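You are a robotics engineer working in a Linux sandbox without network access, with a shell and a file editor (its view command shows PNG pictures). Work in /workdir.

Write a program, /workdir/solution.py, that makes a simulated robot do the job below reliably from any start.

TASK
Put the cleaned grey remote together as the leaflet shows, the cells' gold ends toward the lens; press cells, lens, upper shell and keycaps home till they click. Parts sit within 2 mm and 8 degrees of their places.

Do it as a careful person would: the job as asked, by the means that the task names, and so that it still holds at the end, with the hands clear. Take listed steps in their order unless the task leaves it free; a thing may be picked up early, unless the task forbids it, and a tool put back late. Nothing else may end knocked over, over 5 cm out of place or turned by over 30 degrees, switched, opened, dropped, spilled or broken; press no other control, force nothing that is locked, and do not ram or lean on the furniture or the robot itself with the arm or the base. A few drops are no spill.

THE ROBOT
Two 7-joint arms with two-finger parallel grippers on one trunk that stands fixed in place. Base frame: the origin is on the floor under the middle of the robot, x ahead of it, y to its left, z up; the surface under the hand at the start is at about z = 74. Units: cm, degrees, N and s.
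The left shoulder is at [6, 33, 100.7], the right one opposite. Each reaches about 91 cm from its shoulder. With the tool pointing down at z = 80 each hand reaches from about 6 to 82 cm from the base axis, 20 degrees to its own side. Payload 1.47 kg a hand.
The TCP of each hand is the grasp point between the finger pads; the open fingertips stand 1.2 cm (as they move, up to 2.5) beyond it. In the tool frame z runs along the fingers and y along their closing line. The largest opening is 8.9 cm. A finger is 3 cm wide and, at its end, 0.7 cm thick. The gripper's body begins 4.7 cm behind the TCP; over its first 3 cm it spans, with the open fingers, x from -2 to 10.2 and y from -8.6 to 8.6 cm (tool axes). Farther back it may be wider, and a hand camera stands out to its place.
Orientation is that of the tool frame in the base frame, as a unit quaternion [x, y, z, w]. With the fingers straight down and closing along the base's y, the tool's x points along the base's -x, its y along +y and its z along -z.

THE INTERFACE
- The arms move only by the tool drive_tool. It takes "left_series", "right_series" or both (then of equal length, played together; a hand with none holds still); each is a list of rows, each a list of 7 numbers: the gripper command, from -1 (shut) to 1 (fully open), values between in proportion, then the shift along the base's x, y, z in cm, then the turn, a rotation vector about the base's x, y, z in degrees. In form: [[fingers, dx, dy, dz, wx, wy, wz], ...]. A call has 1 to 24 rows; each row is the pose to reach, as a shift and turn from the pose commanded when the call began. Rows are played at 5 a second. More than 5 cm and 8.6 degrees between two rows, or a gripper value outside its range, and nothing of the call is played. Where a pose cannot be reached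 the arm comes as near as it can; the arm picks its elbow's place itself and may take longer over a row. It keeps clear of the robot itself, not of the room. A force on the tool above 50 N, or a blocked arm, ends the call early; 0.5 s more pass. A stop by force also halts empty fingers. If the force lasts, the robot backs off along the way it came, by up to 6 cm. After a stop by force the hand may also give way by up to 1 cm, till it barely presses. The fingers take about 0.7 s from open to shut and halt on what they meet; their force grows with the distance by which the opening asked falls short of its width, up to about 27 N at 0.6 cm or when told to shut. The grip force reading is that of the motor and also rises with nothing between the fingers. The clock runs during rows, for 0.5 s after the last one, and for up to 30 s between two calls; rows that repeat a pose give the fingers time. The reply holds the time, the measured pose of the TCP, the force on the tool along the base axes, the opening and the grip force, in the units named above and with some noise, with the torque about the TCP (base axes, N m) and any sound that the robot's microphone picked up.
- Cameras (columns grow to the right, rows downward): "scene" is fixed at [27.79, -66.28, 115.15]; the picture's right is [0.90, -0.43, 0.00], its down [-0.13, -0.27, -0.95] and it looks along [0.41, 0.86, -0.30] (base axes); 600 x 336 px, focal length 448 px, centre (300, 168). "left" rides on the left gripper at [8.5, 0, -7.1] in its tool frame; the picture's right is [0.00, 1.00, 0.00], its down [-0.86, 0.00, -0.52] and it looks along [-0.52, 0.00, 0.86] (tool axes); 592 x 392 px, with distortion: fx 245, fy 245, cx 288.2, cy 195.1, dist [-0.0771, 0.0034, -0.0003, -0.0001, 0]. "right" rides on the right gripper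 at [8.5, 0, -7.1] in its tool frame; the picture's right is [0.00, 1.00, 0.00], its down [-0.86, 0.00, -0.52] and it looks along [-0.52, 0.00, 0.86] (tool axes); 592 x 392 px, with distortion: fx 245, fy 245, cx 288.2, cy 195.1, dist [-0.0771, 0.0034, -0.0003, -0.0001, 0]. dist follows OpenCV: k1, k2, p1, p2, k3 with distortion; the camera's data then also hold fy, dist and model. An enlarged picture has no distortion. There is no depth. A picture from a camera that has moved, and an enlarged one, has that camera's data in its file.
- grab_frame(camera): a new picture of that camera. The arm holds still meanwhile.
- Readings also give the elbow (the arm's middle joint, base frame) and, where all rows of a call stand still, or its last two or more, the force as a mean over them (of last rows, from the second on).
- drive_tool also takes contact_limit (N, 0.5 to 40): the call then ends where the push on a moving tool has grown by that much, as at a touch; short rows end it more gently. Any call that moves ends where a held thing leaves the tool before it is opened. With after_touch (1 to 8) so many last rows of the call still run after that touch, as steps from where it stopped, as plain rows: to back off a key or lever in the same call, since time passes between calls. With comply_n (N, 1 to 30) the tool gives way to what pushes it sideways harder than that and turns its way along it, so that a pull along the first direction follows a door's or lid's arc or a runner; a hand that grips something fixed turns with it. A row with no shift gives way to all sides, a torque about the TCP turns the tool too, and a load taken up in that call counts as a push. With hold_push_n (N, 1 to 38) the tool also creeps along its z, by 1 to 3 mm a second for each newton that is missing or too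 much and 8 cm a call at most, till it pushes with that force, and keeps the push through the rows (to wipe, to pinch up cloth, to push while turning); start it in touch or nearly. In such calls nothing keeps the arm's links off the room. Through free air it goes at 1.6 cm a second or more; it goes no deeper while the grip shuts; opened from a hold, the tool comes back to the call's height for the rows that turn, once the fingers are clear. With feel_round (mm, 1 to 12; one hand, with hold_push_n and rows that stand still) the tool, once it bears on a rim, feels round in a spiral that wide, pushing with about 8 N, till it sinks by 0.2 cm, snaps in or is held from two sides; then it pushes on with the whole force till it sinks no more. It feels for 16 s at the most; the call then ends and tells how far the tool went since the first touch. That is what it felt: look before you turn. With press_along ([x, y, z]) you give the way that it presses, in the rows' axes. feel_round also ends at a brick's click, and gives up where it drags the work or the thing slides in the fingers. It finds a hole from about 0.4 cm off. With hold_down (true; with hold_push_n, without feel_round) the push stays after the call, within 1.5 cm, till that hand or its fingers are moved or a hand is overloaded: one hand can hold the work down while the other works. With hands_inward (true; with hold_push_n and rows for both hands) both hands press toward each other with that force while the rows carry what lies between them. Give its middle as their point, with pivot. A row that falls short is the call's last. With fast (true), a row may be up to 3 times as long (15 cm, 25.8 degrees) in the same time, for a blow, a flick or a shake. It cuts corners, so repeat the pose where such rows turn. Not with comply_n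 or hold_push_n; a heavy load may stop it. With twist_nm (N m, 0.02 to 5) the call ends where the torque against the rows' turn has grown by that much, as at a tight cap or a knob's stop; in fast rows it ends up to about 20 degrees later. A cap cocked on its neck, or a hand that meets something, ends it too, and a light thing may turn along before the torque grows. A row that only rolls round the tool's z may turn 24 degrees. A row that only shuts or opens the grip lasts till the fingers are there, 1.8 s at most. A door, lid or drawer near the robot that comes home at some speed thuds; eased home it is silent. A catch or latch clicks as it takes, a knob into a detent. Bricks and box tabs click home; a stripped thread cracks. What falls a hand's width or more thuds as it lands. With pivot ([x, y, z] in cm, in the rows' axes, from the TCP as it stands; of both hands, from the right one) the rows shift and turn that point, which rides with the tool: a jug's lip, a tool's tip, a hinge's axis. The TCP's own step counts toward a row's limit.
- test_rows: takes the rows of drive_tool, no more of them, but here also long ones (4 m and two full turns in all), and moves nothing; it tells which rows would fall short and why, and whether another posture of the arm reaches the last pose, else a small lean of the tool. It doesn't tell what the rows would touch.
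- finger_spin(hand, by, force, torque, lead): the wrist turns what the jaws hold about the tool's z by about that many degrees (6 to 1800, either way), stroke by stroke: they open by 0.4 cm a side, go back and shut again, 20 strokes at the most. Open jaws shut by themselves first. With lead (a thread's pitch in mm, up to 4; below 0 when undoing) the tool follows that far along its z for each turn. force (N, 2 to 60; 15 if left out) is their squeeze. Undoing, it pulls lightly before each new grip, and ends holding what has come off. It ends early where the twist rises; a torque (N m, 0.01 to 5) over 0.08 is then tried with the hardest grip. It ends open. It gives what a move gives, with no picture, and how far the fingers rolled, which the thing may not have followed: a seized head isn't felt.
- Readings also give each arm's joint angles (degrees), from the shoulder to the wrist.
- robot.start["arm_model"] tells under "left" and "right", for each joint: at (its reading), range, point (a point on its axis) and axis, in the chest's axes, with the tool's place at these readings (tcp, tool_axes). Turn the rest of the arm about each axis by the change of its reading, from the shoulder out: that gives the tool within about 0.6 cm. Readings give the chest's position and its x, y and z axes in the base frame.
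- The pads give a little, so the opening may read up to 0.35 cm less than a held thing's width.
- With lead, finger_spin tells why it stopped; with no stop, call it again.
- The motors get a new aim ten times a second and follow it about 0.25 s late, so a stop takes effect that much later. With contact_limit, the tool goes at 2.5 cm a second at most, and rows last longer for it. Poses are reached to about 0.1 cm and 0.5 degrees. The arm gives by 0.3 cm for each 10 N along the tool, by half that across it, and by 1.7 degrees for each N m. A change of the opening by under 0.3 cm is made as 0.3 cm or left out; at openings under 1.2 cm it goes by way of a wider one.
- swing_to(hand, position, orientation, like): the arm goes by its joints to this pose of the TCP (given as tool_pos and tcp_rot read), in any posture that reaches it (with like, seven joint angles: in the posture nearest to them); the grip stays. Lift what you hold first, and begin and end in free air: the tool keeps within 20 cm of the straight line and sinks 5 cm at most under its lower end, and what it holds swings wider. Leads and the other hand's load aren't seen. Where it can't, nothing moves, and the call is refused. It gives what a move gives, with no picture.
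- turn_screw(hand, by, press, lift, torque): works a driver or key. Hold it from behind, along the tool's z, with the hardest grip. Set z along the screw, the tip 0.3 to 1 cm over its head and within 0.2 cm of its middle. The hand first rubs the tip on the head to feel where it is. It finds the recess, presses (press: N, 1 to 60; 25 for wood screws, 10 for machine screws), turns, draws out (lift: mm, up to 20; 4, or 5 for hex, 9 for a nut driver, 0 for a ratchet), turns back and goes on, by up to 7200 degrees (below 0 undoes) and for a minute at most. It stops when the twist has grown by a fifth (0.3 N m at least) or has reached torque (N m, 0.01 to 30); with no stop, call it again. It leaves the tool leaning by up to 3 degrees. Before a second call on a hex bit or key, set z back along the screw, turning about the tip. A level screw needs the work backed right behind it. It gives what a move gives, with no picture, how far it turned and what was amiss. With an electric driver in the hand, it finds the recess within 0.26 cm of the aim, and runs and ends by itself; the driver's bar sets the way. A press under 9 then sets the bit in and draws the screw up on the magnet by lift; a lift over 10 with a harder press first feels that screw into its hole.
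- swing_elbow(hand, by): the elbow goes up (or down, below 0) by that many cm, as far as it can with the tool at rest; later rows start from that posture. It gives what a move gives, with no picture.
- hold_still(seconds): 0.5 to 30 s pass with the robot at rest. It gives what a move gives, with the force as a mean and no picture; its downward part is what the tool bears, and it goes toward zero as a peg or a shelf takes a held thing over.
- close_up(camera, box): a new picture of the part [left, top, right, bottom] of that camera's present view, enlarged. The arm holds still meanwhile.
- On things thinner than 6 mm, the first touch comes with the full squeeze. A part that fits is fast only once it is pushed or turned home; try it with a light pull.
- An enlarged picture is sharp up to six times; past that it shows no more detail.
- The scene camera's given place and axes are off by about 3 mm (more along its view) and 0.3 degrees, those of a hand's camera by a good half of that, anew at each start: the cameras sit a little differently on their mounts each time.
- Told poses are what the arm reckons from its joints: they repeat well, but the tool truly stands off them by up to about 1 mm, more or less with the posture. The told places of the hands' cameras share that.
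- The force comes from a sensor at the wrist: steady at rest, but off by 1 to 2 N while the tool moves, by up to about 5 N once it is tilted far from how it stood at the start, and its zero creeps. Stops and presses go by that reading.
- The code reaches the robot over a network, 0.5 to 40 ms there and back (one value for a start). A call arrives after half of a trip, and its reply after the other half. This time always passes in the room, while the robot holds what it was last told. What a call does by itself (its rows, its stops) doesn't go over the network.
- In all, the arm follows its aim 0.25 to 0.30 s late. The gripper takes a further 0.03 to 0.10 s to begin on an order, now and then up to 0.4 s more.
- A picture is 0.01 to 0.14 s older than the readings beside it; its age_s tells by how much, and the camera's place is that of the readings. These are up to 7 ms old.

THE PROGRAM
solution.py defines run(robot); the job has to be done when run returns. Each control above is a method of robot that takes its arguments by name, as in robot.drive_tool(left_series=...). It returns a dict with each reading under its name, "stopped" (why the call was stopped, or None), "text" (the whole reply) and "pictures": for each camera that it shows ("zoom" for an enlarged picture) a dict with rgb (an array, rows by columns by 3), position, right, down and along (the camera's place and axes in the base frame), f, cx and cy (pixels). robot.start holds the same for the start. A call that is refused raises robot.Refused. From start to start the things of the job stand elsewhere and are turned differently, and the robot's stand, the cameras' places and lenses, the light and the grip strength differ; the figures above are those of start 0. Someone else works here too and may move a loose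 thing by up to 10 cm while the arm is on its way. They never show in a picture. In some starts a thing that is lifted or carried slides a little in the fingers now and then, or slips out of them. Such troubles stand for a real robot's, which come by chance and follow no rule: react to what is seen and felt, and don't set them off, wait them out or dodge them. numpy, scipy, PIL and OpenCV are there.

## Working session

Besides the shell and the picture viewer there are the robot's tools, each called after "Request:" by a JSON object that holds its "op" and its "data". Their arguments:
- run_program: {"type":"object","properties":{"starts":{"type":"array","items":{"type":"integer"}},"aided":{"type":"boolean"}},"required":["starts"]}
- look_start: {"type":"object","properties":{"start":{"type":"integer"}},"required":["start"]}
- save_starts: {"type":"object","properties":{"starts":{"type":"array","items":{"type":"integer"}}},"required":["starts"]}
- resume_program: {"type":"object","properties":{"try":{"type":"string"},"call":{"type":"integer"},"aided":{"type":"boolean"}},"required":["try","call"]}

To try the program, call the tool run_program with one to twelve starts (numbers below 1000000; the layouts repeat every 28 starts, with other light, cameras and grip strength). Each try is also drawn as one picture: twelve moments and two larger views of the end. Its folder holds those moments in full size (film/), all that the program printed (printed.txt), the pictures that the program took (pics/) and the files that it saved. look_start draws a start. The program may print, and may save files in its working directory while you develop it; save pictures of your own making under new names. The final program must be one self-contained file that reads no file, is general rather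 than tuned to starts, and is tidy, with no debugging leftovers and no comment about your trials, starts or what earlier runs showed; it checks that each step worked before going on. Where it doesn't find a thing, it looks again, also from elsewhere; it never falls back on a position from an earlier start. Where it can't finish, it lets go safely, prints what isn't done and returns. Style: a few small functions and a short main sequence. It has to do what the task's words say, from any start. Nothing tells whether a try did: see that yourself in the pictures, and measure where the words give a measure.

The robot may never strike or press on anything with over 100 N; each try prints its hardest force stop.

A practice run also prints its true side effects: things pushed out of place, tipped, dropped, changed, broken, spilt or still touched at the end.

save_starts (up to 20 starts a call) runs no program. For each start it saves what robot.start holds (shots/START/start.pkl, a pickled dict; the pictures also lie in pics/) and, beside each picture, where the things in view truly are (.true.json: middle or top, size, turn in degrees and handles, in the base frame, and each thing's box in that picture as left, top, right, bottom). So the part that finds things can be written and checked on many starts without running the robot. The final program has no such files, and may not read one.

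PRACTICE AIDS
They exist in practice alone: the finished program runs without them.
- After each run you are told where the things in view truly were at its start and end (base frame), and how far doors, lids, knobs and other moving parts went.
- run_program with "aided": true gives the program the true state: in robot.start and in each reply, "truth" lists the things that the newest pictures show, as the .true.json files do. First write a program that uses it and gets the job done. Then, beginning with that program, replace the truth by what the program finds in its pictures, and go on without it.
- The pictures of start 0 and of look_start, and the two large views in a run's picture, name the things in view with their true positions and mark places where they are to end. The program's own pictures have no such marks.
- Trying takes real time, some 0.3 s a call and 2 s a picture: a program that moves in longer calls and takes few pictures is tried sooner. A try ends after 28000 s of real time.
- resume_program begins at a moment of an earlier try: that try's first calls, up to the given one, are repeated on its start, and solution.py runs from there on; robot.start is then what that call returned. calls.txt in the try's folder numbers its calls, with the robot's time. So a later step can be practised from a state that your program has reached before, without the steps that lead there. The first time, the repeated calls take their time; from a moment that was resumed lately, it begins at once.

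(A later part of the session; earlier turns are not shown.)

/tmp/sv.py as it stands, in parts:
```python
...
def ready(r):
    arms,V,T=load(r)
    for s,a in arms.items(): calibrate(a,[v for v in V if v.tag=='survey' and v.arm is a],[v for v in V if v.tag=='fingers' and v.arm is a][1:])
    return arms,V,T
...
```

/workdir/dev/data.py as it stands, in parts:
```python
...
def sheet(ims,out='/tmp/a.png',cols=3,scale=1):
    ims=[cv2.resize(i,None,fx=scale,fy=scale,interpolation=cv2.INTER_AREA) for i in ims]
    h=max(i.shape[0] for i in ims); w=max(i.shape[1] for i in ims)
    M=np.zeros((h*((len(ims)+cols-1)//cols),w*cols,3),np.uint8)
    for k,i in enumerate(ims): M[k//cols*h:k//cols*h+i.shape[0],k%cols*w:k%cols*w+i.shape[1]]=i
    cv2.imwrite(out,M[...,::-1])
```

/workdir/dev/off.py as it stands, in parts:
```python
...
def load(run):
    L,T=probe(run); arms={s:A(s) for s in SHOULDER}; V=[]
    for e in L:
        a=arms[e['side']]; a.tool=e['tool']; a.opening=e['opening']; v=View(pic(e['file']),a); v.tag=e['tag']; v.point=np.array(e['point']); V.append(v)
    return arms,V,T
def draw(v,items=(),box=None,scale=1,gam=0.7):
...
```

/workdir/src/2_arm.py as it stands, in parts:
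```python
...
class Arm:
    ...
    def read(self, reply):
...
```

```bash
cd /workdir; cat src/5_plan.py; ls dev runs; cat dev/off.py dev/data.py
```

```text
# ---------------------------------------------------------------- planning

HOVER = 3.5         # height of a hand over its goal before it goes down
SLACK = 0.3         # room between each open finger and the part
DETOUR = 11         # cost above which a part is rather laid down and gripped anew


class Relief:
    """The height of everything on the table."""
    CORNER, CELL = np.array([10, -75]), 0.05

    def __init__(self, blocks):
        self.height = np.full((3000, 2000), TABLE, np.float32)
        for block in sorted(blocks, key=lambda b: b[:, 2].max()):
            fill(self.height, (block[:, :2] - self.CORNER) / self.CELL, block[:, 2].max())

    def at(self, points):
        i = np.clip(((points[..., :2] - self.CORNER) / self.CELL + 0.5).astype(int), 0, [1999, 2999])
        return self.height[i[..., 1], i[..., 0]]

    def gap(self, frames, points):
        """How high the points of each frame keep above it all."""
        batches = (put(some, points) for some in np.array_split(frames, len(frames) // 1000 + 1))
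        return np.concatenate([(p[..., 2] - self.at(p)).min(-1) for p in batches])


def hand_points(arm):
    """Points on the hand and on what it holds."""
    held = put(inv(arm.load.grip), arm.load.shape.points[::3]) if arm.load else np.zeros((0, 3))
    return np.vstack([BODY, finger_points(arm.opening, 0)[::3], held])


def travel(arm, goal, relief):
    """Swings the hand to a pose, by way of higher ones where it would come near something."""
    best = None
    for lift in (0, 3, 7, 12, 18):
        ends = np.array([pose(unit(SHOULDER[arm.side] + 40 * Z - t[:3, 3]) * lift) @ t for t in (arm.tool, goal)])
        q, strain = postures(arm.side, ends)
        if not lift:
            q[0], strain[0] = arm.joints, 0
        if np.isfinite(strain).all():
            gaps = relief.gap(tool_at(arm.side, np.linspace(q[0], q[1], 30)), hand_points(arm))
            room = min(0, gaps.min() - min(1.3, gaps[0] - 0.25, gaps[-1] - 0.25))
            if best is None or room > best[0]:
                best = room, lift, ends, q[1]
    if best is None or best[0] < -0.6:
        raise Trouble(f'no clear way for the {arm.side} arm')
    _, lift, ends, joints = best
    if lift:
        arm.line(ends[0])
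    arm.swing(ends[1], joints)
    if lift:
        arm.line(goal)


def viewpoint(arm, point, distance, slant, earlier, relief):
    """Cost and tool pose of a slanting look at a point, from another side than the earlier views."""
    bearing, tilt, yaw, back, aside = RANDOM.uniform([0, 0, 0, -2, -35], [360, 45, 360, 22, 35], (3000, 5)).T
    frames = spin(Z, bearing) @ spin(Y, tilt) @ spin(Z, yaw) @ DOWN
    sight = (frames @ spin(Y, -back) @ spin(X, aside))[:, :3, 2]
    tools = pose(point - distance * sight) @ frames @ pose(-CAMERA)
    q, cost = postures(arm.side, tools)
    cost += abs(q - arm.joints).max(1) / 120 + abs(angle(sight, -Z) - slant) / 8
    for view in earlier:
        cost += np.maximum(0, 1.6 * slant - angle(sight, point - view.eye)) / 12
    line = point - sight[:, None] * np.linspace(1.5, distance, 20)[:, None]
    cost += 3 * np.clip(0.7 - (line[..., 2] - relief.at(line)).min(1), 0, 2)
    cost[relief.gap(tools, hand_points(arm)) < 1.6] = np.inf
    return cost.min(), tools[cost.argmin()]


def grips(shape):
    """For each way to shut the fingers on a part: its width there, tool poses in its frame and their costs."""
    half = shape.size / 2
    faces = [(1, spin(Y, 0))] + [(0, spin(Z, 90))] * int(half[0] > half[1]) + [(2, spin(X, 90)), (2, spin(X, -90))]
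    for axis, facing in faces[:1] if shape.big else faces:
        rolls = [0] if shape.round and axis == 2 else np.arange(0, 360, 7.5)
        roll, aside, beyond = lattice(rolls, [0, -0.6, 0.6, -1.0, 1.0, -1.2], np.arange(-0.3, 0.46, 0.075)).T
        tools = facing @ spin(Y, roll) @ pose(np.c_[-aside, 0 * roll, beyond - tip(2 * half[axis])])
        face = shape.points[shape.points[:, axis] > half[axis] - 0.002]
        touch = put(inv(tools), lattice(*np.linspace(face.min(0), face.max(0), 5).T))
        bite = np.minimum(1.4 - abs(touch[..., 0]), tip(2 * half[axis]) - 0.1 - touch[..., 2]).max(1)
        cost = 12 * np.maximum(0, 0.55 - bite) ** 2 + 0.5 * abs(aside) - 0.5 * np.minimum(bite, 1)
        yield 2 * half[axis], tools[bite > 0.05], cost[bite > 0.05]


def reach(frames, holds, fingers, relief, drop):
    """Per arm and grip: the least cost among a part's like poses, and the tool pose that has it."""
    tools = frames[:, None] @ holds
    tilt = angle(tools[..., :3, 2], -Z)
    gap = np.full(tilt.shape, -np.inf)
    gap[tilt < 55] = relief.gap(tools[tilt < 55], fingers)
    free = gap >= -drop
    free[free] = relief.gap(tools[free], BODY) > 0.7
    options = {}
    for side in SHOULDER:
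        cost = np.full(tilt.shape, np.inf)
        cost[free] = np.maximum(postures(side, tools[free])[1], postures(side, pose(HOVER * Z) @ tools[free])[1])
        cost += tilt / 30 + 4 * np.maximum(0, 0.25 - gap)
        best = cost.argmin(0), np.arange(len(holds))
        options[side] = cost[best], tools[best]
    return options


def landing(part, frames):
    """How many tippings from upright a part will lie when let go in these poses, and how near it is to falling otherwise."""
    half, up = part.shape.size / 2, np.vstack([part.seat[2, :3], frames[:, 2, :3]])
    if part.shape.round:
        up = np.c_[norm(up[:, :2], axis=1), 0 * up[:, 0], up[:, 2]]
    face = np.eye(3)[(abs(up) / half).argmax(1)] * np.sign(up)
    lean = (abs(up) * (face == 0) / (half - part.shape.bevel)).max(1) / (up * face / half).sum(1)
    return 1 - face[1:] @ face[0], lean[1:]


def free_spots(part, relief):
    """Places with level ground all round."""
    spots = lattice(np.arange(40, 73, 3), np.arange(-39, 40, 3), [0])
    around = lattice(*[np.arange(-4.5, 5, 0.75) * (2.2 if part.shape.big else 1)] * 2, [0])
    heights = relief.at(spots[:, None] + around)
    spots[:, 2] = heights.max(1)
    return spots[(np.ptp(heights, axis=1) < 0.02) & (spots[:, 2] < MAT + 0.02)]


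def laying(side, part, width, holds, costs, relief, near, seat):
    """The best way to lay a part down, as near upright as may be: its cost, the grip's index and the tool pose."""
    spots, fingers, best = free_spots(part, relief), finger_points(width, 0.3), (np.inf, 0, None)
    far = min(SHOULDER.values(), key=lambda s: norm(s - seat))
    spot_cost = norm(spots - near, axis=1) / 40 + np.maximum(0, norm((spots - far)[:, :2], axis=1) - 60) / 3
    spot, yaw = lattice(range(len(spots)), [0, -25, 25, -60, 60]).reshape(-1, 2).T
    spot = spot.astype(int)
    for tilt in np.r_[-15:46:7.5, 50:66:3]:
        tool = spin(Y, -tilt) @ DOWN
        frames = tool @ inv(holds)
        tippings, lean = landing(part, frames)
        low = put(frames, part.shape.points)[..., 2].min(1)
        fall = np.maximum(0, low - put(tool, fingers)[:, 2].min() + 0.06)
        cost = costs + 10 * tippings + 8 * fall + 2 * lean + 25 * np.maximum(0, lean - 0.55) + 20 * (fall > 0.3)
        i = cost.argmin()
        if cost[i] < best[0] and len(spots):
            centred = pose([*-frames[i, :2, 3], fall[i] - low[i]]) @ tool
            tools = pose(spots[spot]) @ spin(Z, heading(side, spots[spot]) + yaw) @ centred
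            strain = np.maximum(postures(side, tools)[1], postures(side, pose(HOVER * Z) @ tools)[1])
            total = cost[i] + strain + spot_cost[spot] + np.where(relief.gap(tools, BODY) > 0.5, 0, np.inf)
            best = min(best, (total.min(), i, tools[total.argmin()]), key=lambda b: b[0])
    return best


Move = namedtuple('Move', 'cost side shape width grip pick place direct')


def plan(part, frame, seat, relief, busy, whim):
    """How to take a part straight to its seat, or else to a place from where that is easier.

    `busy` is the arm at work, and `whim` how far the choice is left to chance.
    """
    shape, picks, moves = part.shape, [], []
    for width, holds, costs in grips(shape):
        costs = costs + whim * RANDOM.random(len(costs))
        take = reach(frame @ shape.turns, holds, finger_points(width, SLACK), relief, -0.03)
        give = reach(seat @ shape.turns, holds, finger_points(width, 0), relief, part.drop + 1e-3)
        for side in SHOULDER:
            cost = costs + take[side][0] + 0.7 * (side != busy)
            picks.append((side, width, holds[np.isfinite(cost)], cost[np.isfinite(cost)], take[side][1][np.isfinite(cost)]))
            i = (cost + give[side][0]).argmin()
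            moves.append(Move(cost[i] + give[side][0][i], side, shape, width, holds[i], take[side][1][i], give[side][1][i], True))
    if min(move.cost for move in moves) > DETOUR:
        for side, width, holds, costs, tools in (pick for pick in picks if len(pick[2])):
            cost, i, place = laying(side, part, width, holds, costs, relief, frame[:3, 3], seat[:3, 3])
            moves.append(Move(cost + DETOUR, side, shape, width, holds[i], tools[i], place, False))
    move = min(moves, key=lambda m: m.cost)
    if np.isinf(move.cost):
        raise Trouble('there is no room to take hold')
    return move


def pressing(side, point, facing, relief):
    """Cost and tool pose that put the shut fingertips on a point."""
    options = [(0, x) for x in (0, -0.6, 0.6, -1, 1)] + [(t, -1.4 * np.sign(t)) for t in (-20, -10, 10, 20, 30)]
    yaw, tilt, aside = np.array([(yaw, *option) for yaw in range(0, 360, 45) for option in options]).T
    tools = pose(point, facing) @ spin(Z, yaw) @ spin(Y, -tilt) @ DOWN @ pose(np.c_[-aside, 0 * yaw, 0 * yaw - tip(0)])
    cost = postures(side, tools)[1] + abs(tilt) / 20 + abs(aside) / 2 + (yaw % 90) / 30
    cost += 10 * np.clip(0.2 - relief.gap(tools, finger_points(0, 0.1)), 0, None)
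    return cost + np.where(relief.gap(tools, BODY) > 0.7, 0, np.inf), tools
dev:
ba.py
data.py
exp_base.py
kin.py
kin0.py
leaf.py
off.py
probe2.py
probe_base.py
t1.py
tri.py
vis.py

runs:
002_start1
004_start0
005_start5
006_start5
007_start5
008_start15
008_start2
008_start3
009_start5
010_start5
011_start5
012_start5
013_start15
014_start16
014_start22
014_start26
014_start27
015_start30
016_start31
016_start36
016_start38
016_start39
016_start41
016_start43
016_start45
016_start46
016_start49
016_start51
016_start54
016_start56
import sys,glob,time; sys.path.insert(0,'/workdir/dev')
from data import *
for f in sorted(glob.glob('/workdir/src/*.py')): exec(compile(open(f).read(),f,'exec'))
np.set_printoptions(precision=3,suppress=True,linewidth=190)
class A:
    def __init__(s,side): s.side=side; s.mount=np.zeros(3); s.gain=np.full(3,1/220,np.float32)
def load(run):
    L,T=probe(run); arms={s:A(s) for s in SHOULDER}; V=[]
    for e in L:
        a=arms[e['side']]; a.tool=e['tool']; a.opening=e['opening']; v=View(pic(e['file']),a); v.tag=e['tag']; v.point=np.array(e['point']); V.append(v)
    return arms,V,T
def draw(v,items=(),box=None,scale=1,gam=0.7):
    im=(255*np.clip(v.rgb/np.percentile(v.rgb,99.7),0,1)**gam).astype(np.uint8)
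    im[v.clear==0]//=2
    im=cv2.resize(im,None,fx=scale,fy=scale,interpolation=cv2.INTER_CUBIC)
    for edges,fr in items:
        P,_=edges(v,fr)
        for u in (v.project(put(fr,P))+.5)*scale-.5:
            if abs(u).max()<5000: cv2.circle(im,tuple(np.round(u).astype(int).tolist()),0 if scale<2 else 1,(0,255,255),-1)
    if box is not None:
        c=(v.project(box[0])*scale).astype(int); r=box[1]; im=cv2.copyMakeBorder(im,r,r,r,r,0); c=np.clip(c,0,np.array(im.shape[1::-1])-2*r); im=im[c[1]:c[1]+2*r,c[0]:c[0]+2*r]
    return im.copy()
import json,glob,cv2,numpy as np
def pic(f):
    d=json.load(open(f[:-4]+'.json')); d['rgb']=cv2.imread(f)[...,::-1].copy(); return d
def probe(run):
    L=json.load(open(run+'/log.json')); fs=sorted(glob.glob(run+'/pics/*_zoom.png'),key=lambda f:int(f.split('/')[-1].split('_')[0]))
    for e,f in zip(L['log'],fs): e['file']=f; e['tool']=np.array(e['tool'])
    return L['log'],L['truth']
RUNS=sorted(glob.glob('/workdir/runs/01[56]_*'))
def sheet(ims,out='/tmp/a.png',cols=3,scale=1):
    ims=[cv2.resize(i,None,fx=scale,fy=scale,interpolation=cv2.INTER_AREA) for i in ims]
    h=max(i.shape[0] for i in ims); w=max(i.shape[1] for i in ims)
    M=np.zeros((h*((len(ims)+cols-1)//cols),w*cols,3),np.uint8)
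    for k,i in enumerate(ims): M[k//cols*h:k//cols*h+i.shape[0],k%cols*w:k%cols*w+i.shape[1]]=i
    cv2.imwrite(out,M[...,::-1])
```

```bash
cd /workdir; cat dev/probe2.py | head -220; cat /tmp/sv.py; cat /tmp/loc.py
```

```text
TABLE=74.0
import json
class View:
    def __init__(s,pic,tool,opening,mount): s.eye=np.array(pic['position'])
class Relief:
    CORNER, CELL = np.array([10, -75]), 0.05
    def __init__(self, blocks):
        self.height = np.full((3000, 2000), TABLE, np.float32)
        for block in sorted(blocks, key=lambda b: b[:, 2].max()):
            fill(self.height, (block[:, :2] - self.CORNER) / self.CELL, block[:, 2].max())
    def gap(self, frames, points):
        p = put(frames, points)
        i = np.clip(((p[..., :2] - self.CORNER) / self.CELL + 0.5).astype(int), 0, np.array(self.height.shape[::-1]) - 1)
        return (p[..., 2] - self.height[i[..., 1], i[..., 0]]).min(-1)
def hand(arm): return np.vstack([BODY,*finger_blocks(arm.opening)[2:4]])
def travel(arm,goal,relief):
    for lift in (0,4,9,15):
        ends=np.array([pose(unit(SHOULDER[arm.side]+30*Z-t[:3,3])*lift)@t for t in (arm.tool,goal)])
        q,strain=postures(arm.side,ends)
        if not lift: q[0],strain[0]=arm.joints,0
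        if np.isinf(strain).any(): continue
        gaps=relief.gap(tool_at(arm.side,np.linspace(q[0],q[1],25)),hand(arm))
        if gaps.min()>min(1.5,gaps[0]-0.2,gaps[-1]-0.2): break
    if lift: arm.line(ends[0])
    arm.swing(ends[1],q[1])
    if lift: arm.line(goal)
def viewpoints(arm,point,distance,earlier,relief):
    yaw,tilt,back,aside=lattice([0,-45,45,-90,90],[0,15,30],[2,20] if distance<20 else [12],[0,-20,20,-35,35] if distance<20 else [0,-15,15]).T
    frames=spin(Z,heading(arm.side,point))@spin(Y,-tilt)@spin(Z,yaw)@DOWN
    sight=(frames@spin(Y,-back)@spin(X,aside))[:,:3,2]
    tools=pose(point-distance*sight)@frames@pose(-CAMERA)
    q,cost=postures(arm.side,tools)
    cost=cost+abs(q-arm.joints).max(1)/150+abs(angle(sight,-Z)-(38 if distance<20 else 22))/15
    for e in earlier: cost=cost+np.maximum(0,(65 if distance<20 else 40)-angle(sight,point-e))/10
    cost[relief.gap(tools,hand(arm))<2]=np.inf
    return cost.min(),tools[cost.argmin()]
def run(robot):
    arms={s:Arm(robot,s) for s in SHOULDER}; LOG=[]
    T=robot.start['truth']; u=[t for t in T if t['name'].startswith('upper')][0]['centre']; x0,y0=u[0],u[1]-9.8
    relief=Relief([lattice([x0-13,x0+12],[-60,60],[77])]+[lattice([x0+13.2+k*0.56,x0+30],[-70,70],[75+k]) for k in range(26)])
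    park={s:pose([36,45*g,102])@DOWN for s,g in (('left',1),('right',-1))}; now=[None]
    def use(side):
        if now[0]!=side:
            o='left' if side=='right' else 'right'; travel(arms[o],park[o],relief); now[0]=side
        return arms[side]
    orig=robot.close_up; last={}
    def snap(a,point,span,tag):
        v=a.snap(np.array(point,float),span); LOG.append(dict(tag=tag,side=a.side,tool=a.tool.tolist(),opening=a.opening,point=list(map(float,point)))); return v
    for side,ys in (('left',(33,11)),('right',(-11,-33))):
        a=use(side)
        for k,(y,(x,tilt)) in enumerate(zip(np.repeat(ys,2),((53,15),(68,25),(68,25),(53,15)))):
            g=pose([x,y,106])@spin(Y,-tilt)@DOWN@pose(-CAMERA); travel(a,g,relief)
            snap(a,put(g,[CAMERA+33*np.array([-0.21,0,0.98])])[0],11.5,'survey')
            if k in (0,3):
                a.grip(2.4 if k==0 else 4.4); snap(a,put(a.tool,[[1,0,1]])[0],2.6,'fingers')
    seen=set(); todo=[dict(name='lower',centre=[x0,y0,75.9])]
    for t in T:
        key=(t['name'],tuple(t['centre']))
        if key in seen: continue
        seen.add(key)
        if 'white' in t['name'] and t['yaw']==-90 and abs(t['centre'][0]-x0-1.2)>0.2: continue
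        todo.append(t)
    for t in sorted(todo,key=lambda t:t['centre'][1]):
        p=np.array(t['centre']); big=t['name'].split()[-1] in ('lower','shell','board','mat'); eyes=[]
        for k in range(2):
            opts={s:viewpoints(arms[s],p,28 if big else 15,eyes,relief) for s in arms}
            side=min(opts,key=lambda s:opts[s][0]+2*(s!=now[0])); a=use(side)
            travel(a,opts[side][1],relief); eyes.append(snap(a,p,10 if big else 2.6,t['name']).eye)
    json.dump(dict(log=LOG,truth=T),open('log.json','w'))
exec(open('/workdir/dev/off.py').read())
def calibrate(arm,survey,fingers):
    offs=[put(inv(v.tool),[fit([v],finger_edges,v.tool,[.3,.3,.3,.01,.01,.01],(0.45,))[0][:3,3]])[0] for v in fingers]
    arm.mount=-np.median(offs,0)
    teal=np.vstack([v.rgb[v.mask('teal')] for v in survey])
    arm.gain=(TEAL/np.median(teal,0)).astype(np.float32)
def ready(r):
    arms,V,T=load(r)
    for s,a in arms.items(): calibrate(a,[v for v in V if v.tag=='survey' and v.arm is a],[v for v in V if v.tag=='fingers' and v.arm is a][1:])
    return arms,V,T
PAL=dict(teal=(0,90,100),wood=(110,70,30),blue=(0,0,255),green=(0,255,0),red=(255,0,0),orange=(255,140,0),yellow=(255,255,0),gold=(255,200,150),white=(255,255,255),black=(0,0,0))
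def labels(v):
    im=np.full(v.rgb.shape,(255,0,255),np.uint8)
    for k,c in PAL.items(): im[v.mask(k)]=c
    return im
if __name__=='__main__':
  ims=[]
  for r in [RUNS[i] for i in (1,4,6,7,10)]:
    arms,V,T=ready(r); S=[v for v in V if v.tag=='survey']
    ims+=[labels(S[i]) for i in (0,2,3,4,5)]
  sheet(ims,cols=5,scale=0.66)
__name__='x'; exec(open('/tmp/sv.py').read())
def kind(n):
    if 'cell' in n: return CELL,'gold'
    if 'lens' in n: return LENS,'red'
    w=n.split(); return {'round':ROUND,'square':SQUARE,'long':LONG}[w[0]],w[1]
def cases(pat):
  for r in RUNS:
    arms,V,T=ready(r); C=[v for v in V if v.tag not in('survey','fingers')]
    for a,b in zip(C[::2],C[1::2]):
        if pat not in a.tag or a.tag.split()[-1] in('lower','shell','board','mat'): continue
        t=[t for t in T if t['name']==a.tag and np.allclose(t['centre'],a.point)][0]
        yield r[-2:],t,[v.without() for v in (a,b)]
def tilt(f): return angle(f[:3,2],Z)
if len(sys.argv)>1 and sys.argv[0].endswith('loc.py'):
  ims=[]
  for r,t,vs in cases(sys.argv[1]):
    sh,col=kind(t['name']); t0=time.time(); F=locate(sh,col,vs,np.array(t['centre'])+[.3,-.3,0]); f,q,ev,shf=F[0]; cs=abs(shf).max()
    oth=[(round(e),round(tilt(g))) for g,_,e,_ in F if angle(g[:3,2],f[:3,2])>30]
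    print(r,t['name'][:12],'tilt',t['tilt'],round(tilt(f)),'d',(f[:3,3]-t['centre']).round(2),'ev %.0f q %.2f cs %.2f'%(ev,q,cs),oth[:2],'%.1fs'%(time.time()-t0))
    ims+=[draw(v.shifted(s_),[(sh.edges,f)],(f[:3,3],240 if sh in (CELL,LONG) else 160),1.3 if sh in (CELL,LONG) else 1.5) for v,s_ in zip(vs,shf)]
  sheet(ims[:24],cols=6,scale=320/ims[0].shape[0])
```

```bash
cd /workdir; cat tab.py; python3 tab.py 0 2 | head -80; ls shots | head -50; ls runs/016_start36 runs/016_start36/pics | head -30; cat /tmp/big.py
```

```text
import json,sys,pickle
for s in map(int,sys.argv[1:]):
    T={}
    for c in ['scene','left','right']:
        for t in json.load(open(f'shots/{s}/pics/000_{c}.true.json'))['things']:
            T[(t['name'],tuple(t['centre']))]=t
    u=[t for k,t in T.items() if k[0].startswith('upper')]
    print('==',s,len(T),'shell',(u[0]['centre'][0],round(u[0]['centre'][1]-9.8,1)) if u else '?',end=' ')
    print('; '.join(f"{k[0].replace(' keycap','').split()[-1]} {t['centre']} y{t['yaw']:.0f}"+(f" t{t['tilt']}" if t['tilt'] else '') for k,t in sorted(T.items()) if t['yaw']!=-90 or t['tilt'] or 'long' in k[0] or 'cell' in k[0] or 'lens' in k[0]))
== 0 16 shell (67.0, 10.0) cell [75.2, -15.3, 75.4] y76; cell [80.1, -18.5, 75.1] y-95 t17; lens [76.6, -21.9, 74.4] y-167; blue [78.4, 13.0, 75.5] y-169; green [66.8, -19.0, 75.5] y36; white [71.3, -2.9, 75.5] y-84
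== 2 16 shell (67.0, 10.0) cell [72.0, -8.6, 75.4] y-32; cell [78.4, -1.0, 75.4] y-107; lens [55.3, -20.1, 75.3] y114; blue [72.7, -1.0, 75.5] y-71; green [69.7, -23.3, 74.6] y97 t180; white [75.4, -22.8, 74.8] y-9 t90
0
1
10
11
12
13
14
15
16
17
18
19
2
20
21
22
23
24
26
27
3
4
5
6
7
8
9
runs/016_start36:
calls.txt
film
film.png
log.json
pics
printed.txt
solution.py

runs/016_start36/pics:
000_left.json
000_left.png
000_right.json
000_right.png
000_scene.json
000_scene.png
004_zoom.json
004_zoom.png
006_zoom.json
006_zoom.png
008_zoom.json
008_zoom.png
011_zoom.json
011_zoom.png
013_zoom.json
013_zoom.png
015_zoom.json
015_zoom.png
019_zoom.json
019_zoom.png
__name__='x'; exec(open('/tmp/sv.py').read())
ims=[]
for r in RUNS:
    arms,V,T=ready(r); S=[v for v in V if v.tag=='survey']
    u=[t for t in T if t['name'].startswith('upper')][0]['centre']; x0,y0=u[0],u[1]-9.8
    mat,big=regions(S); print(r[-2:],rectangle(mat,0)[:2,3]-[x0,y0])
    for sh,tag,dy,z in ((LOWER,'lower',0,0),(UPPER,'upper remote shell',9.8,.75),(BOARD,'green circuit board',18,.8),(KEY_MAT,'cream key mat',26,.85)):
        vs=[v.without() for v in V if v.tag==tag]; o=[]
        g=min((rectangle(p,MAT+z) for p,a,_ in big),key=lambda g:norm(g[:2,3]-[x0,y0+dy])); g=g@spin(Z,180*(g[0,0]<0))
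        F=[fit(vs,sh.edges,g@spin(Z,a),[.4,.4,.2,.5,.5,2],(0.45,0.2)) for a in (0,180)]
        W=[max(fit(vs,s2.edges,pose([0,0,z2-z])@g@spin(Z,a),[.4,.4,.2,.5,.5,2],(0.45,0.2)).share for a in (0,180)) for s2,z2 in ((LOWER,0),(UPPER,.75),(KEY_MAT,.85)) if s2 is not sh]
        f=F[0].pose; print('   ',tag[:6],(f[:3,3]-[x0,y0+dy,MAT+z]).round(2),np.degrees(between(np.eye(4),f)[3:]).round(2),'q %.2f %.2f ev %.0f %.0f'%(F[0].share,F[1].share,F[0].evidence,F[1].evidence),np.round(W,2))
        if r==RUNS[2]: ims.append(draw(vs[0].shifted(F[0].shifts[0]),[(sh.edges,f)],scale=1.6))
sheet(ims,cols=2)
```

View /workdir/start0/pics/000_scene.png

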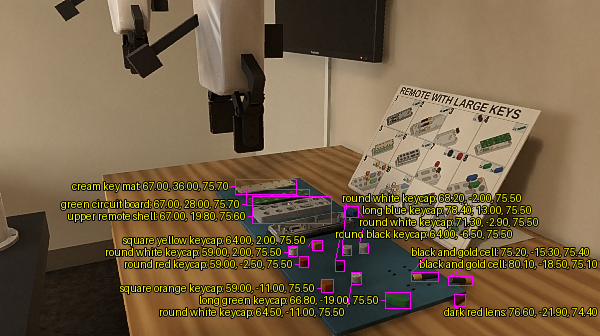

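View /workdir/start0/pics/000_left.png

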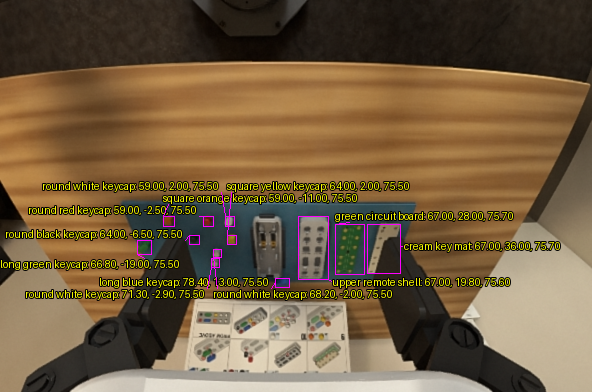

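```bash
cd /workdir; python3 - <<'E'
import json
L=json.load(open('runs/016_start36/log.json'))
for t in L['truth']: print(t)
E
python3 tab.py $(seq 0 24) 26 27; cat runs/016_start36/printed.txt | tail -40
```

```text
{'name': 'green circuit board', 'centre': [62.0, 33.0, 75.7], 'size': [4.4, 15.0, 0.2], 'yaw': -90.0, 'tilt': 0, 'foot_top_z': [75.6, 75.8]}
{'name': 'cream key mat', 'centre': [62.0, 41.0, 75.7], 'size': [4.4, 15.0, 0.3], 'yaw': -90.0, 'tilt': 0, 'foot_top_z': [75.6, 75.9]}
{'name': 'black and gold cell', 'centre': [52.5, -14.8, 75.4], 'size': [1.0, 4.4, 1.0], 'yaw': -19.0, 'tilt': 0, 'foot_top_z': [74.9, 75.9]}
{'name': 'black and gold cell', 'centre': [70.5, -17.6, 75.0], 'size': [1.0, 4.4, 1.0], 'yaw': -47.0, 'tilt': 135, 'foot_top_z': [73.8, 76.2]}
{'name': 'dark red lens', 'centre': [57.3, -14.7, 75.3], 'size': [2.0, 0.8, 0.9], 'yaw': 75.0, 'tilt': 0, 'foot_top_z': [74.9, 75.8]}
{'name': 'upper remote shell', 'centre': [62.0, 24.8, 75.6], 'size': [5.8, 17.6, 1.5], 'yaw': -90.0, 'tilt': 0, 'foot_top_z': [74.9, 76.4]}
{'name': 'round red keycap', 'centre': [54.0, 2.5, 75.5], 'size': [1.6, 1.6, 1.3], 'yaw': -90.0, 'tilt': 0, 'foot_top_z': [74.9, 76.2]}
{'name': 'round black keycap', 'centre': [59.0, -1.5, 75.5], 'size': [1.6, 1.6, 1.3], 'yaw': -90.0, 'tilt': 0, 'foot_top_z': [74.9, 76.2]}
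{'name': 'long blue keycap', 'centre': [73.4, 17.3, 75.5], 'size': [1.5, 3.6, 1.3], 'yaw': -14.0, 'tilt': 0, 'foot_top_z': [74.9, 76.2]}
{'name': 'long green keycap', 'centre': [71.9, 1.5, 75.5], 'size': [1.5, 3.6, 1.3], 'yaw': 29.0, 'tilt': 0, 'foot_top_z': [74.9, 76.2]}
{'name': 'square orange keycap', 'centre': [54.0, -6.0, 75.5], 'size': [1.6, 1.6, 1.3], 'yaw': -90.0, 'tilt': 0, 'foot_top_z': [74.9, 76.2]}
{'name': 'square yellow keycap', 'centre': [59.0, 7.0, 75.5], 'size': [1.6, 1.6, 1.3], 'yaw': -90.0, 'tilt': 0, 'foot_top_z': [74.9, 76.2]}
{'name': 'round white keycap', 'centre': [54.0, 7.0, 75.5], 'size': [1.6, 1.6, 1.3], 'yaw': -90.0, 'tilt': 0, 'foot_top_z': [74.9, 76.2]}
{'name': 'round white keycap', 'centre': [63.2, 3.0, 75.5], 'size': [1.6, 1.6, 1.3], 'yaw': -90.0, 'tilt': 0, 'foot_top_z': [74.9, 76.2]}
{'name': 'round white keycap', 'centre': [59.5, -6.0, 75.5], 'size': [1.6, 1.6, 1.3], 'yaw': -90.0, 'tilt': 0, 'foot_top_z': [74.9, 76.2]}
{'name': 'round white keycap', 'centre': [62.7, -13.2, 75.5], 'size': [1.6, 1.6, 1.3], 'yaw': 129.0, 'tilt': 0, 'foot_top_z': [74.9, 76.2]}
== 0 16 shell (67.0, 10.0) cell [75.2, -15.3, 75.4] y76; cell [80.1, -18.5, 75.1] y-95 t17; lens [76.6, -21.9, 74.4] y-167; blue [78.4, 13.0, 75.5] y-169; green [66.8, -19.0, 75.5] y36; white [71.3, -2.9, 75.5] y-84
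== 1 16 shell (57.0, -5.0) cell [59.1, -35.0, 75.4] y-95; cell [69.7, -37.0, 74.5] y132; lens [61.4, -31.3, 75.6] y-76; blue [68.1, -31.9, 75.5] y-36; green [50.4, -34.5, 75.5] y-77; white [67.3, -13.7, 75.5] y152
== 2 16 shell (67.0, 10.0) cell [72.0, -8.6, 75.4] y-32; cell [78.4, -1.0, 75.4] y-107; lens [55.3, -20.1, 75.3] y114; blue [72.7, -1.0, 75.5] y-71; green [69.7, -23.3, 74.6] y97 t180; white [75.4, -22.8, 74.8] y-9 t90
== 3 16 shell (57.0, 15.0) cell [63.4, -12.4, 75.4] y-118 t52; cell [65.0, -10.1, 75.4] y-83 t90; lens [64.4, -17.9, 74.4] y170 t180; blue [67.7, 7.6, 75.5] y65; green [70.8, -15.1, 74.7] y61 t90; white [63.2, -2.5, 75.5] y79
== 4 16 shell (67.0, 5.0) cell [55.8, -27.9, 74.5] y55 t135; cell [77.6, -20.0, 75.4] y-59; lens [67.8, -22.8, 75.3] y128; blue [72.7, -20.9, 75.5] y21; green [78.8, -24.8, 75.5] y154; white [61.1, -23.6, 75.5] y65
== 5 16 shell (57.0, 10.0) cell [66.0, -13.8, 75.4] y-86; cell [73.0, -25.0, 74.5] y121 t108; lens [54.3, -20.4, 75.3] y-145; blue [63.0, 2.0, 75.5] y-90; green [66.5, -2.7, 75.5] y-49; white [63.1, -7.9, 75.5] y141
== 6 16 shell (62.0, 5.0) cell [69.5, -9.7, 75.4] y-110; cell [71.0, -19.2, 75.4] y-140 t1; lens [70.1, -1.2, 75.3] y-36; blue [53.8, -26.9, 74.6] y96; green [74.7, -26.1, 75.3] y73 t26; white [70.0, -24.3, 75.5] y-78
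== 7 16 shell (67.0, 10.0) cell [68.8, -26.4, 74.5] y73 t110; cell [71.6, -3.5, 75.4] y6; lens [57.9, -18.8, 75.3] y-16; blue [75.9, -9.2, 75.5] y-136; green [78.5, -2.4, 75.5] y-60; white [71.8, -14.4, 75.5] y94
== 8 16 shell (62.0, 15.0) cell [52.5, -14.8, 75.4] y-19; cell [70.5, -17.6, 75.0] y-47 t135; lens [57.3, -14.7, 75.3] y75; blue [73.4, 17.3, 75.5] y-14; green [71.9, 1.5, 75.5] y29; white [62.7, -13.2, 75.5] y129
== 9 16 shell (62.0, 5.0) cell [69.0, -26.7, 75.2] y178 t20; cell [69.4, -9.4, 75.4] y52; lens [64.4, -24.2, 75.3] y156; blue [73.0, 24.8, 75.5] y91; green [56.1, -24.4, 75.5] y-97; white [73.8, -21.8, 75.5] y-30
== 10 16 shell (67.0, 10.0) cell [54.2, -20.9, 74.5] y-173; cell [76.5, -20.6, 75.4] y5; lens [77.4, -7.2, 75.3] y-58; blue [77.4, 1.3, 75.5] y142; green [80.6, -12.7, 74.7] y-174 t90; white [60.8, -18.2, 75.5] y43
== 11 16 shell (57.0, 5.0) cell [46.3, -24.0, 75.4] y87; cell [59.0, -29.1, 74.5] y-62 t66; lens [70.1, -20.1, 75.0] y-139 t90; blue [67.9, -10.9, 75.5] y68; green [66.9, -26.6, 75.3] y-23 t29; white [65.1, -6.3, 75.5] y-156
== 12 16 shell (62.0, 15.0) cell [53.3, -15.4, 75.4] y5; cell [71.3, -9.2, 75.4] y92; lens [56.4, -15.1, 75.3] y105; blue [66.9, 3.6, 75.5] y-167; green [70.8, 3.6, 75.5] y-153; white [72.6, -2.0, 75.5] y118
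== 13 16 shell (67.0, -5.0) cell [75.7, -23.9, 75.4] y-128; cell [78.9, -28.4, 75.4] y-90; lens [63.5, -36.5, 75.0] y98 t48; blue [77.6, -16.4, 75.5] y-95; green [74.9, -34.5, 75.5] y-5; white [53.8, -33.1, 74.8] y87 t90
== 14 16 shell (62.0, 5.0) cell [65.2, -24.0, 75.4] y131; cell [71.2, -25.6, 75.4] y-2; lens [72.1, -19.4, 75.3] y51; blue [73.2, -8.2, 75.5] y-10; green [53.9, -24.9, 75.5] y3; white [67.9, -19.6, 75.5] y-86
== 15 16 shell (57.0, 10.0) cell [52.4, -20.7, 75.4] y-54; cell [60.6, -17.9, 75.4] y46; lens [46.5, -22.3, 74.4] y159 t90; blue [67.6, -16.3, 75.5] y-176; green [68.1, -2.3, 75.5] y26; white [71.2, -20.4, 74.6] y13 t180
== 16 16 shell (62.0, -5.0) cell [57.7, -33.2, 75.4] y-143; cell [70.2, -12.3, 75.4] y-46; lens [52.8, -35.9, 75.3] y153; blue [71.8, -17.4, 75.5] y-117; green [73.3, -29.4, 75.5] y82; white [66.0, -34.3, 75.5] y-157
== 17 16 shell (62.0, 10.0) cell [54.7, -19.4, 75.4] y-94; cell [72.9, -3.4, 75.4] y75; lens [49.5, -18.5, 75.0] y-176 t51; blue [67.6, -10.5, 75.7] y130 t6; green [64.9, -19.0, 75.5] y-106; white [60.3, -17.2, 75.5] y127
== 18 16 shell (57.0, 5.0) cell [59.3, -29.2, 74.5] y118 t45; cell [67.3, -14.0, 75.4] y4; lens [69.9, -21.1, 74.4] y112 t90; blue [57.8, -21.9, 75.5] y-161; green [45.9, -27.3, 74.6] y100; white [63.6, -20.2, 75.5] y24
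== 19 16 shell (62.0, 5.0) cell [50.8, -25.1, 75.4] y-121; cell [63.0, -21.3, 75.4] y82; lens [68.6, -6.9, 75.3] y-173; blue [70.9, -13.6, 75.5] y5; green [68.4, -27.1, 74.6] y-93; white [74.8, -26.8, 74.6] y-103
== 20 16 shell (62.0, 10.0) cell [50.9, -20.0, 75.4] y75; cell [72.1, -12.3, 75.4] y24; lens [59.3, -19.4, 75.3] y-144; blue [68.0, 2.0, 75.5] y-90; green [65.1, -20.1, 75.5] y134; white [72.7, -4.9, 75.5] y-36
== 21 16 shell (62.0, 15.0) cell [60.7, -12.2, 75.4] y130; cell [75.0, -16.1, 75.1] y-106 t18; lens [64.2, -16.5, 75.0] y-89 t47; blue [73.3, 4.8, 75.5] y-32; green [49.3, -14.4, 75.3] y-85 t25; white [53.5, -12.9, 75.5] y-58
== 22 16 shell (62.0, -5.0) cell [70.9, -22.7, 75.4] y103; cell [71.2, -25.6, 75.6] y-84 t4; lens [71.1, -35.7, 75.3] y115; blue [68.0, -13.0, 75.5] y-90; green [68.0, -18.6, 75.5] y38; white [58.4, -35.0, 75.5] y92
== 23 16 shell (67.0, 0.0) cell [60.7, -29.3, 75.4] y67; cell [72.9, -31.6, 75.2] y-172 t21; lens [69.5, -32.1, 74.4] y17 t90; blue [77.0, -19.7, 75.5] y-118; green [75.8, -25.1, 75.5] y177; white [81.0, -27.4, 74.6] y-112
== 24 16 shell (67.0, 15.0) cell [75.3, -15.8, 75.4] y-114; cell [76.4, -7.1, 75.4] y70 t3; lens [74.6, -2.1, 75.3] y66; blue [73.0, 7.0, 75.5] y-90; green [68.1, -12.3, 75.5] y-11; white [55.2, -14.9, 75.5] y-50
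== 26 16 shell (57.0, 5.0) cell [63.2, -24.5, 75.4] y-112 t135; cell [64.4, -11.7, 75.4] y-93; lens [58.1, -24.2, 75.3] y-39; blue [61.9, -7.0, 75.5] y-165; green [68.4, 3.9, 75.5] y-170; white [61.6, -17.1, 75.8] y-22
== 27 16 shell (62.0, 5.0) cell [72.0, -16.7, 75.4] y61; cell [74.9, -22.9, 75.1] y-72 t20; lens [53.4, -25.5, 75.3] y49; blue [67.3, -6.4, 75.5] y166; green [72.6, -3.7, 75.5] y-178; white [63.4, -21.1, 75.5] y136
```

```bash
cd /workdir; cat > /tmp/ch.py <<'E'
__name__='x'; exec(open('/tmp/sv.py').read())
ims=[]
for r in RUNS:
    arms,V,T=ready(r)
    C=[v for v in V if 'cell' in v.tag]
    for v in C[::2]:
        im=draw(v,[],gam=0.55); cv2.putText(im,r[-2:],(5,25),0,0.8,(255,255,0),2); ims.append(im)
sheet(ims[:25],cols=5,scale=0.62)
E
python3 /tmp/ch.py
```

```text
(no output)
```

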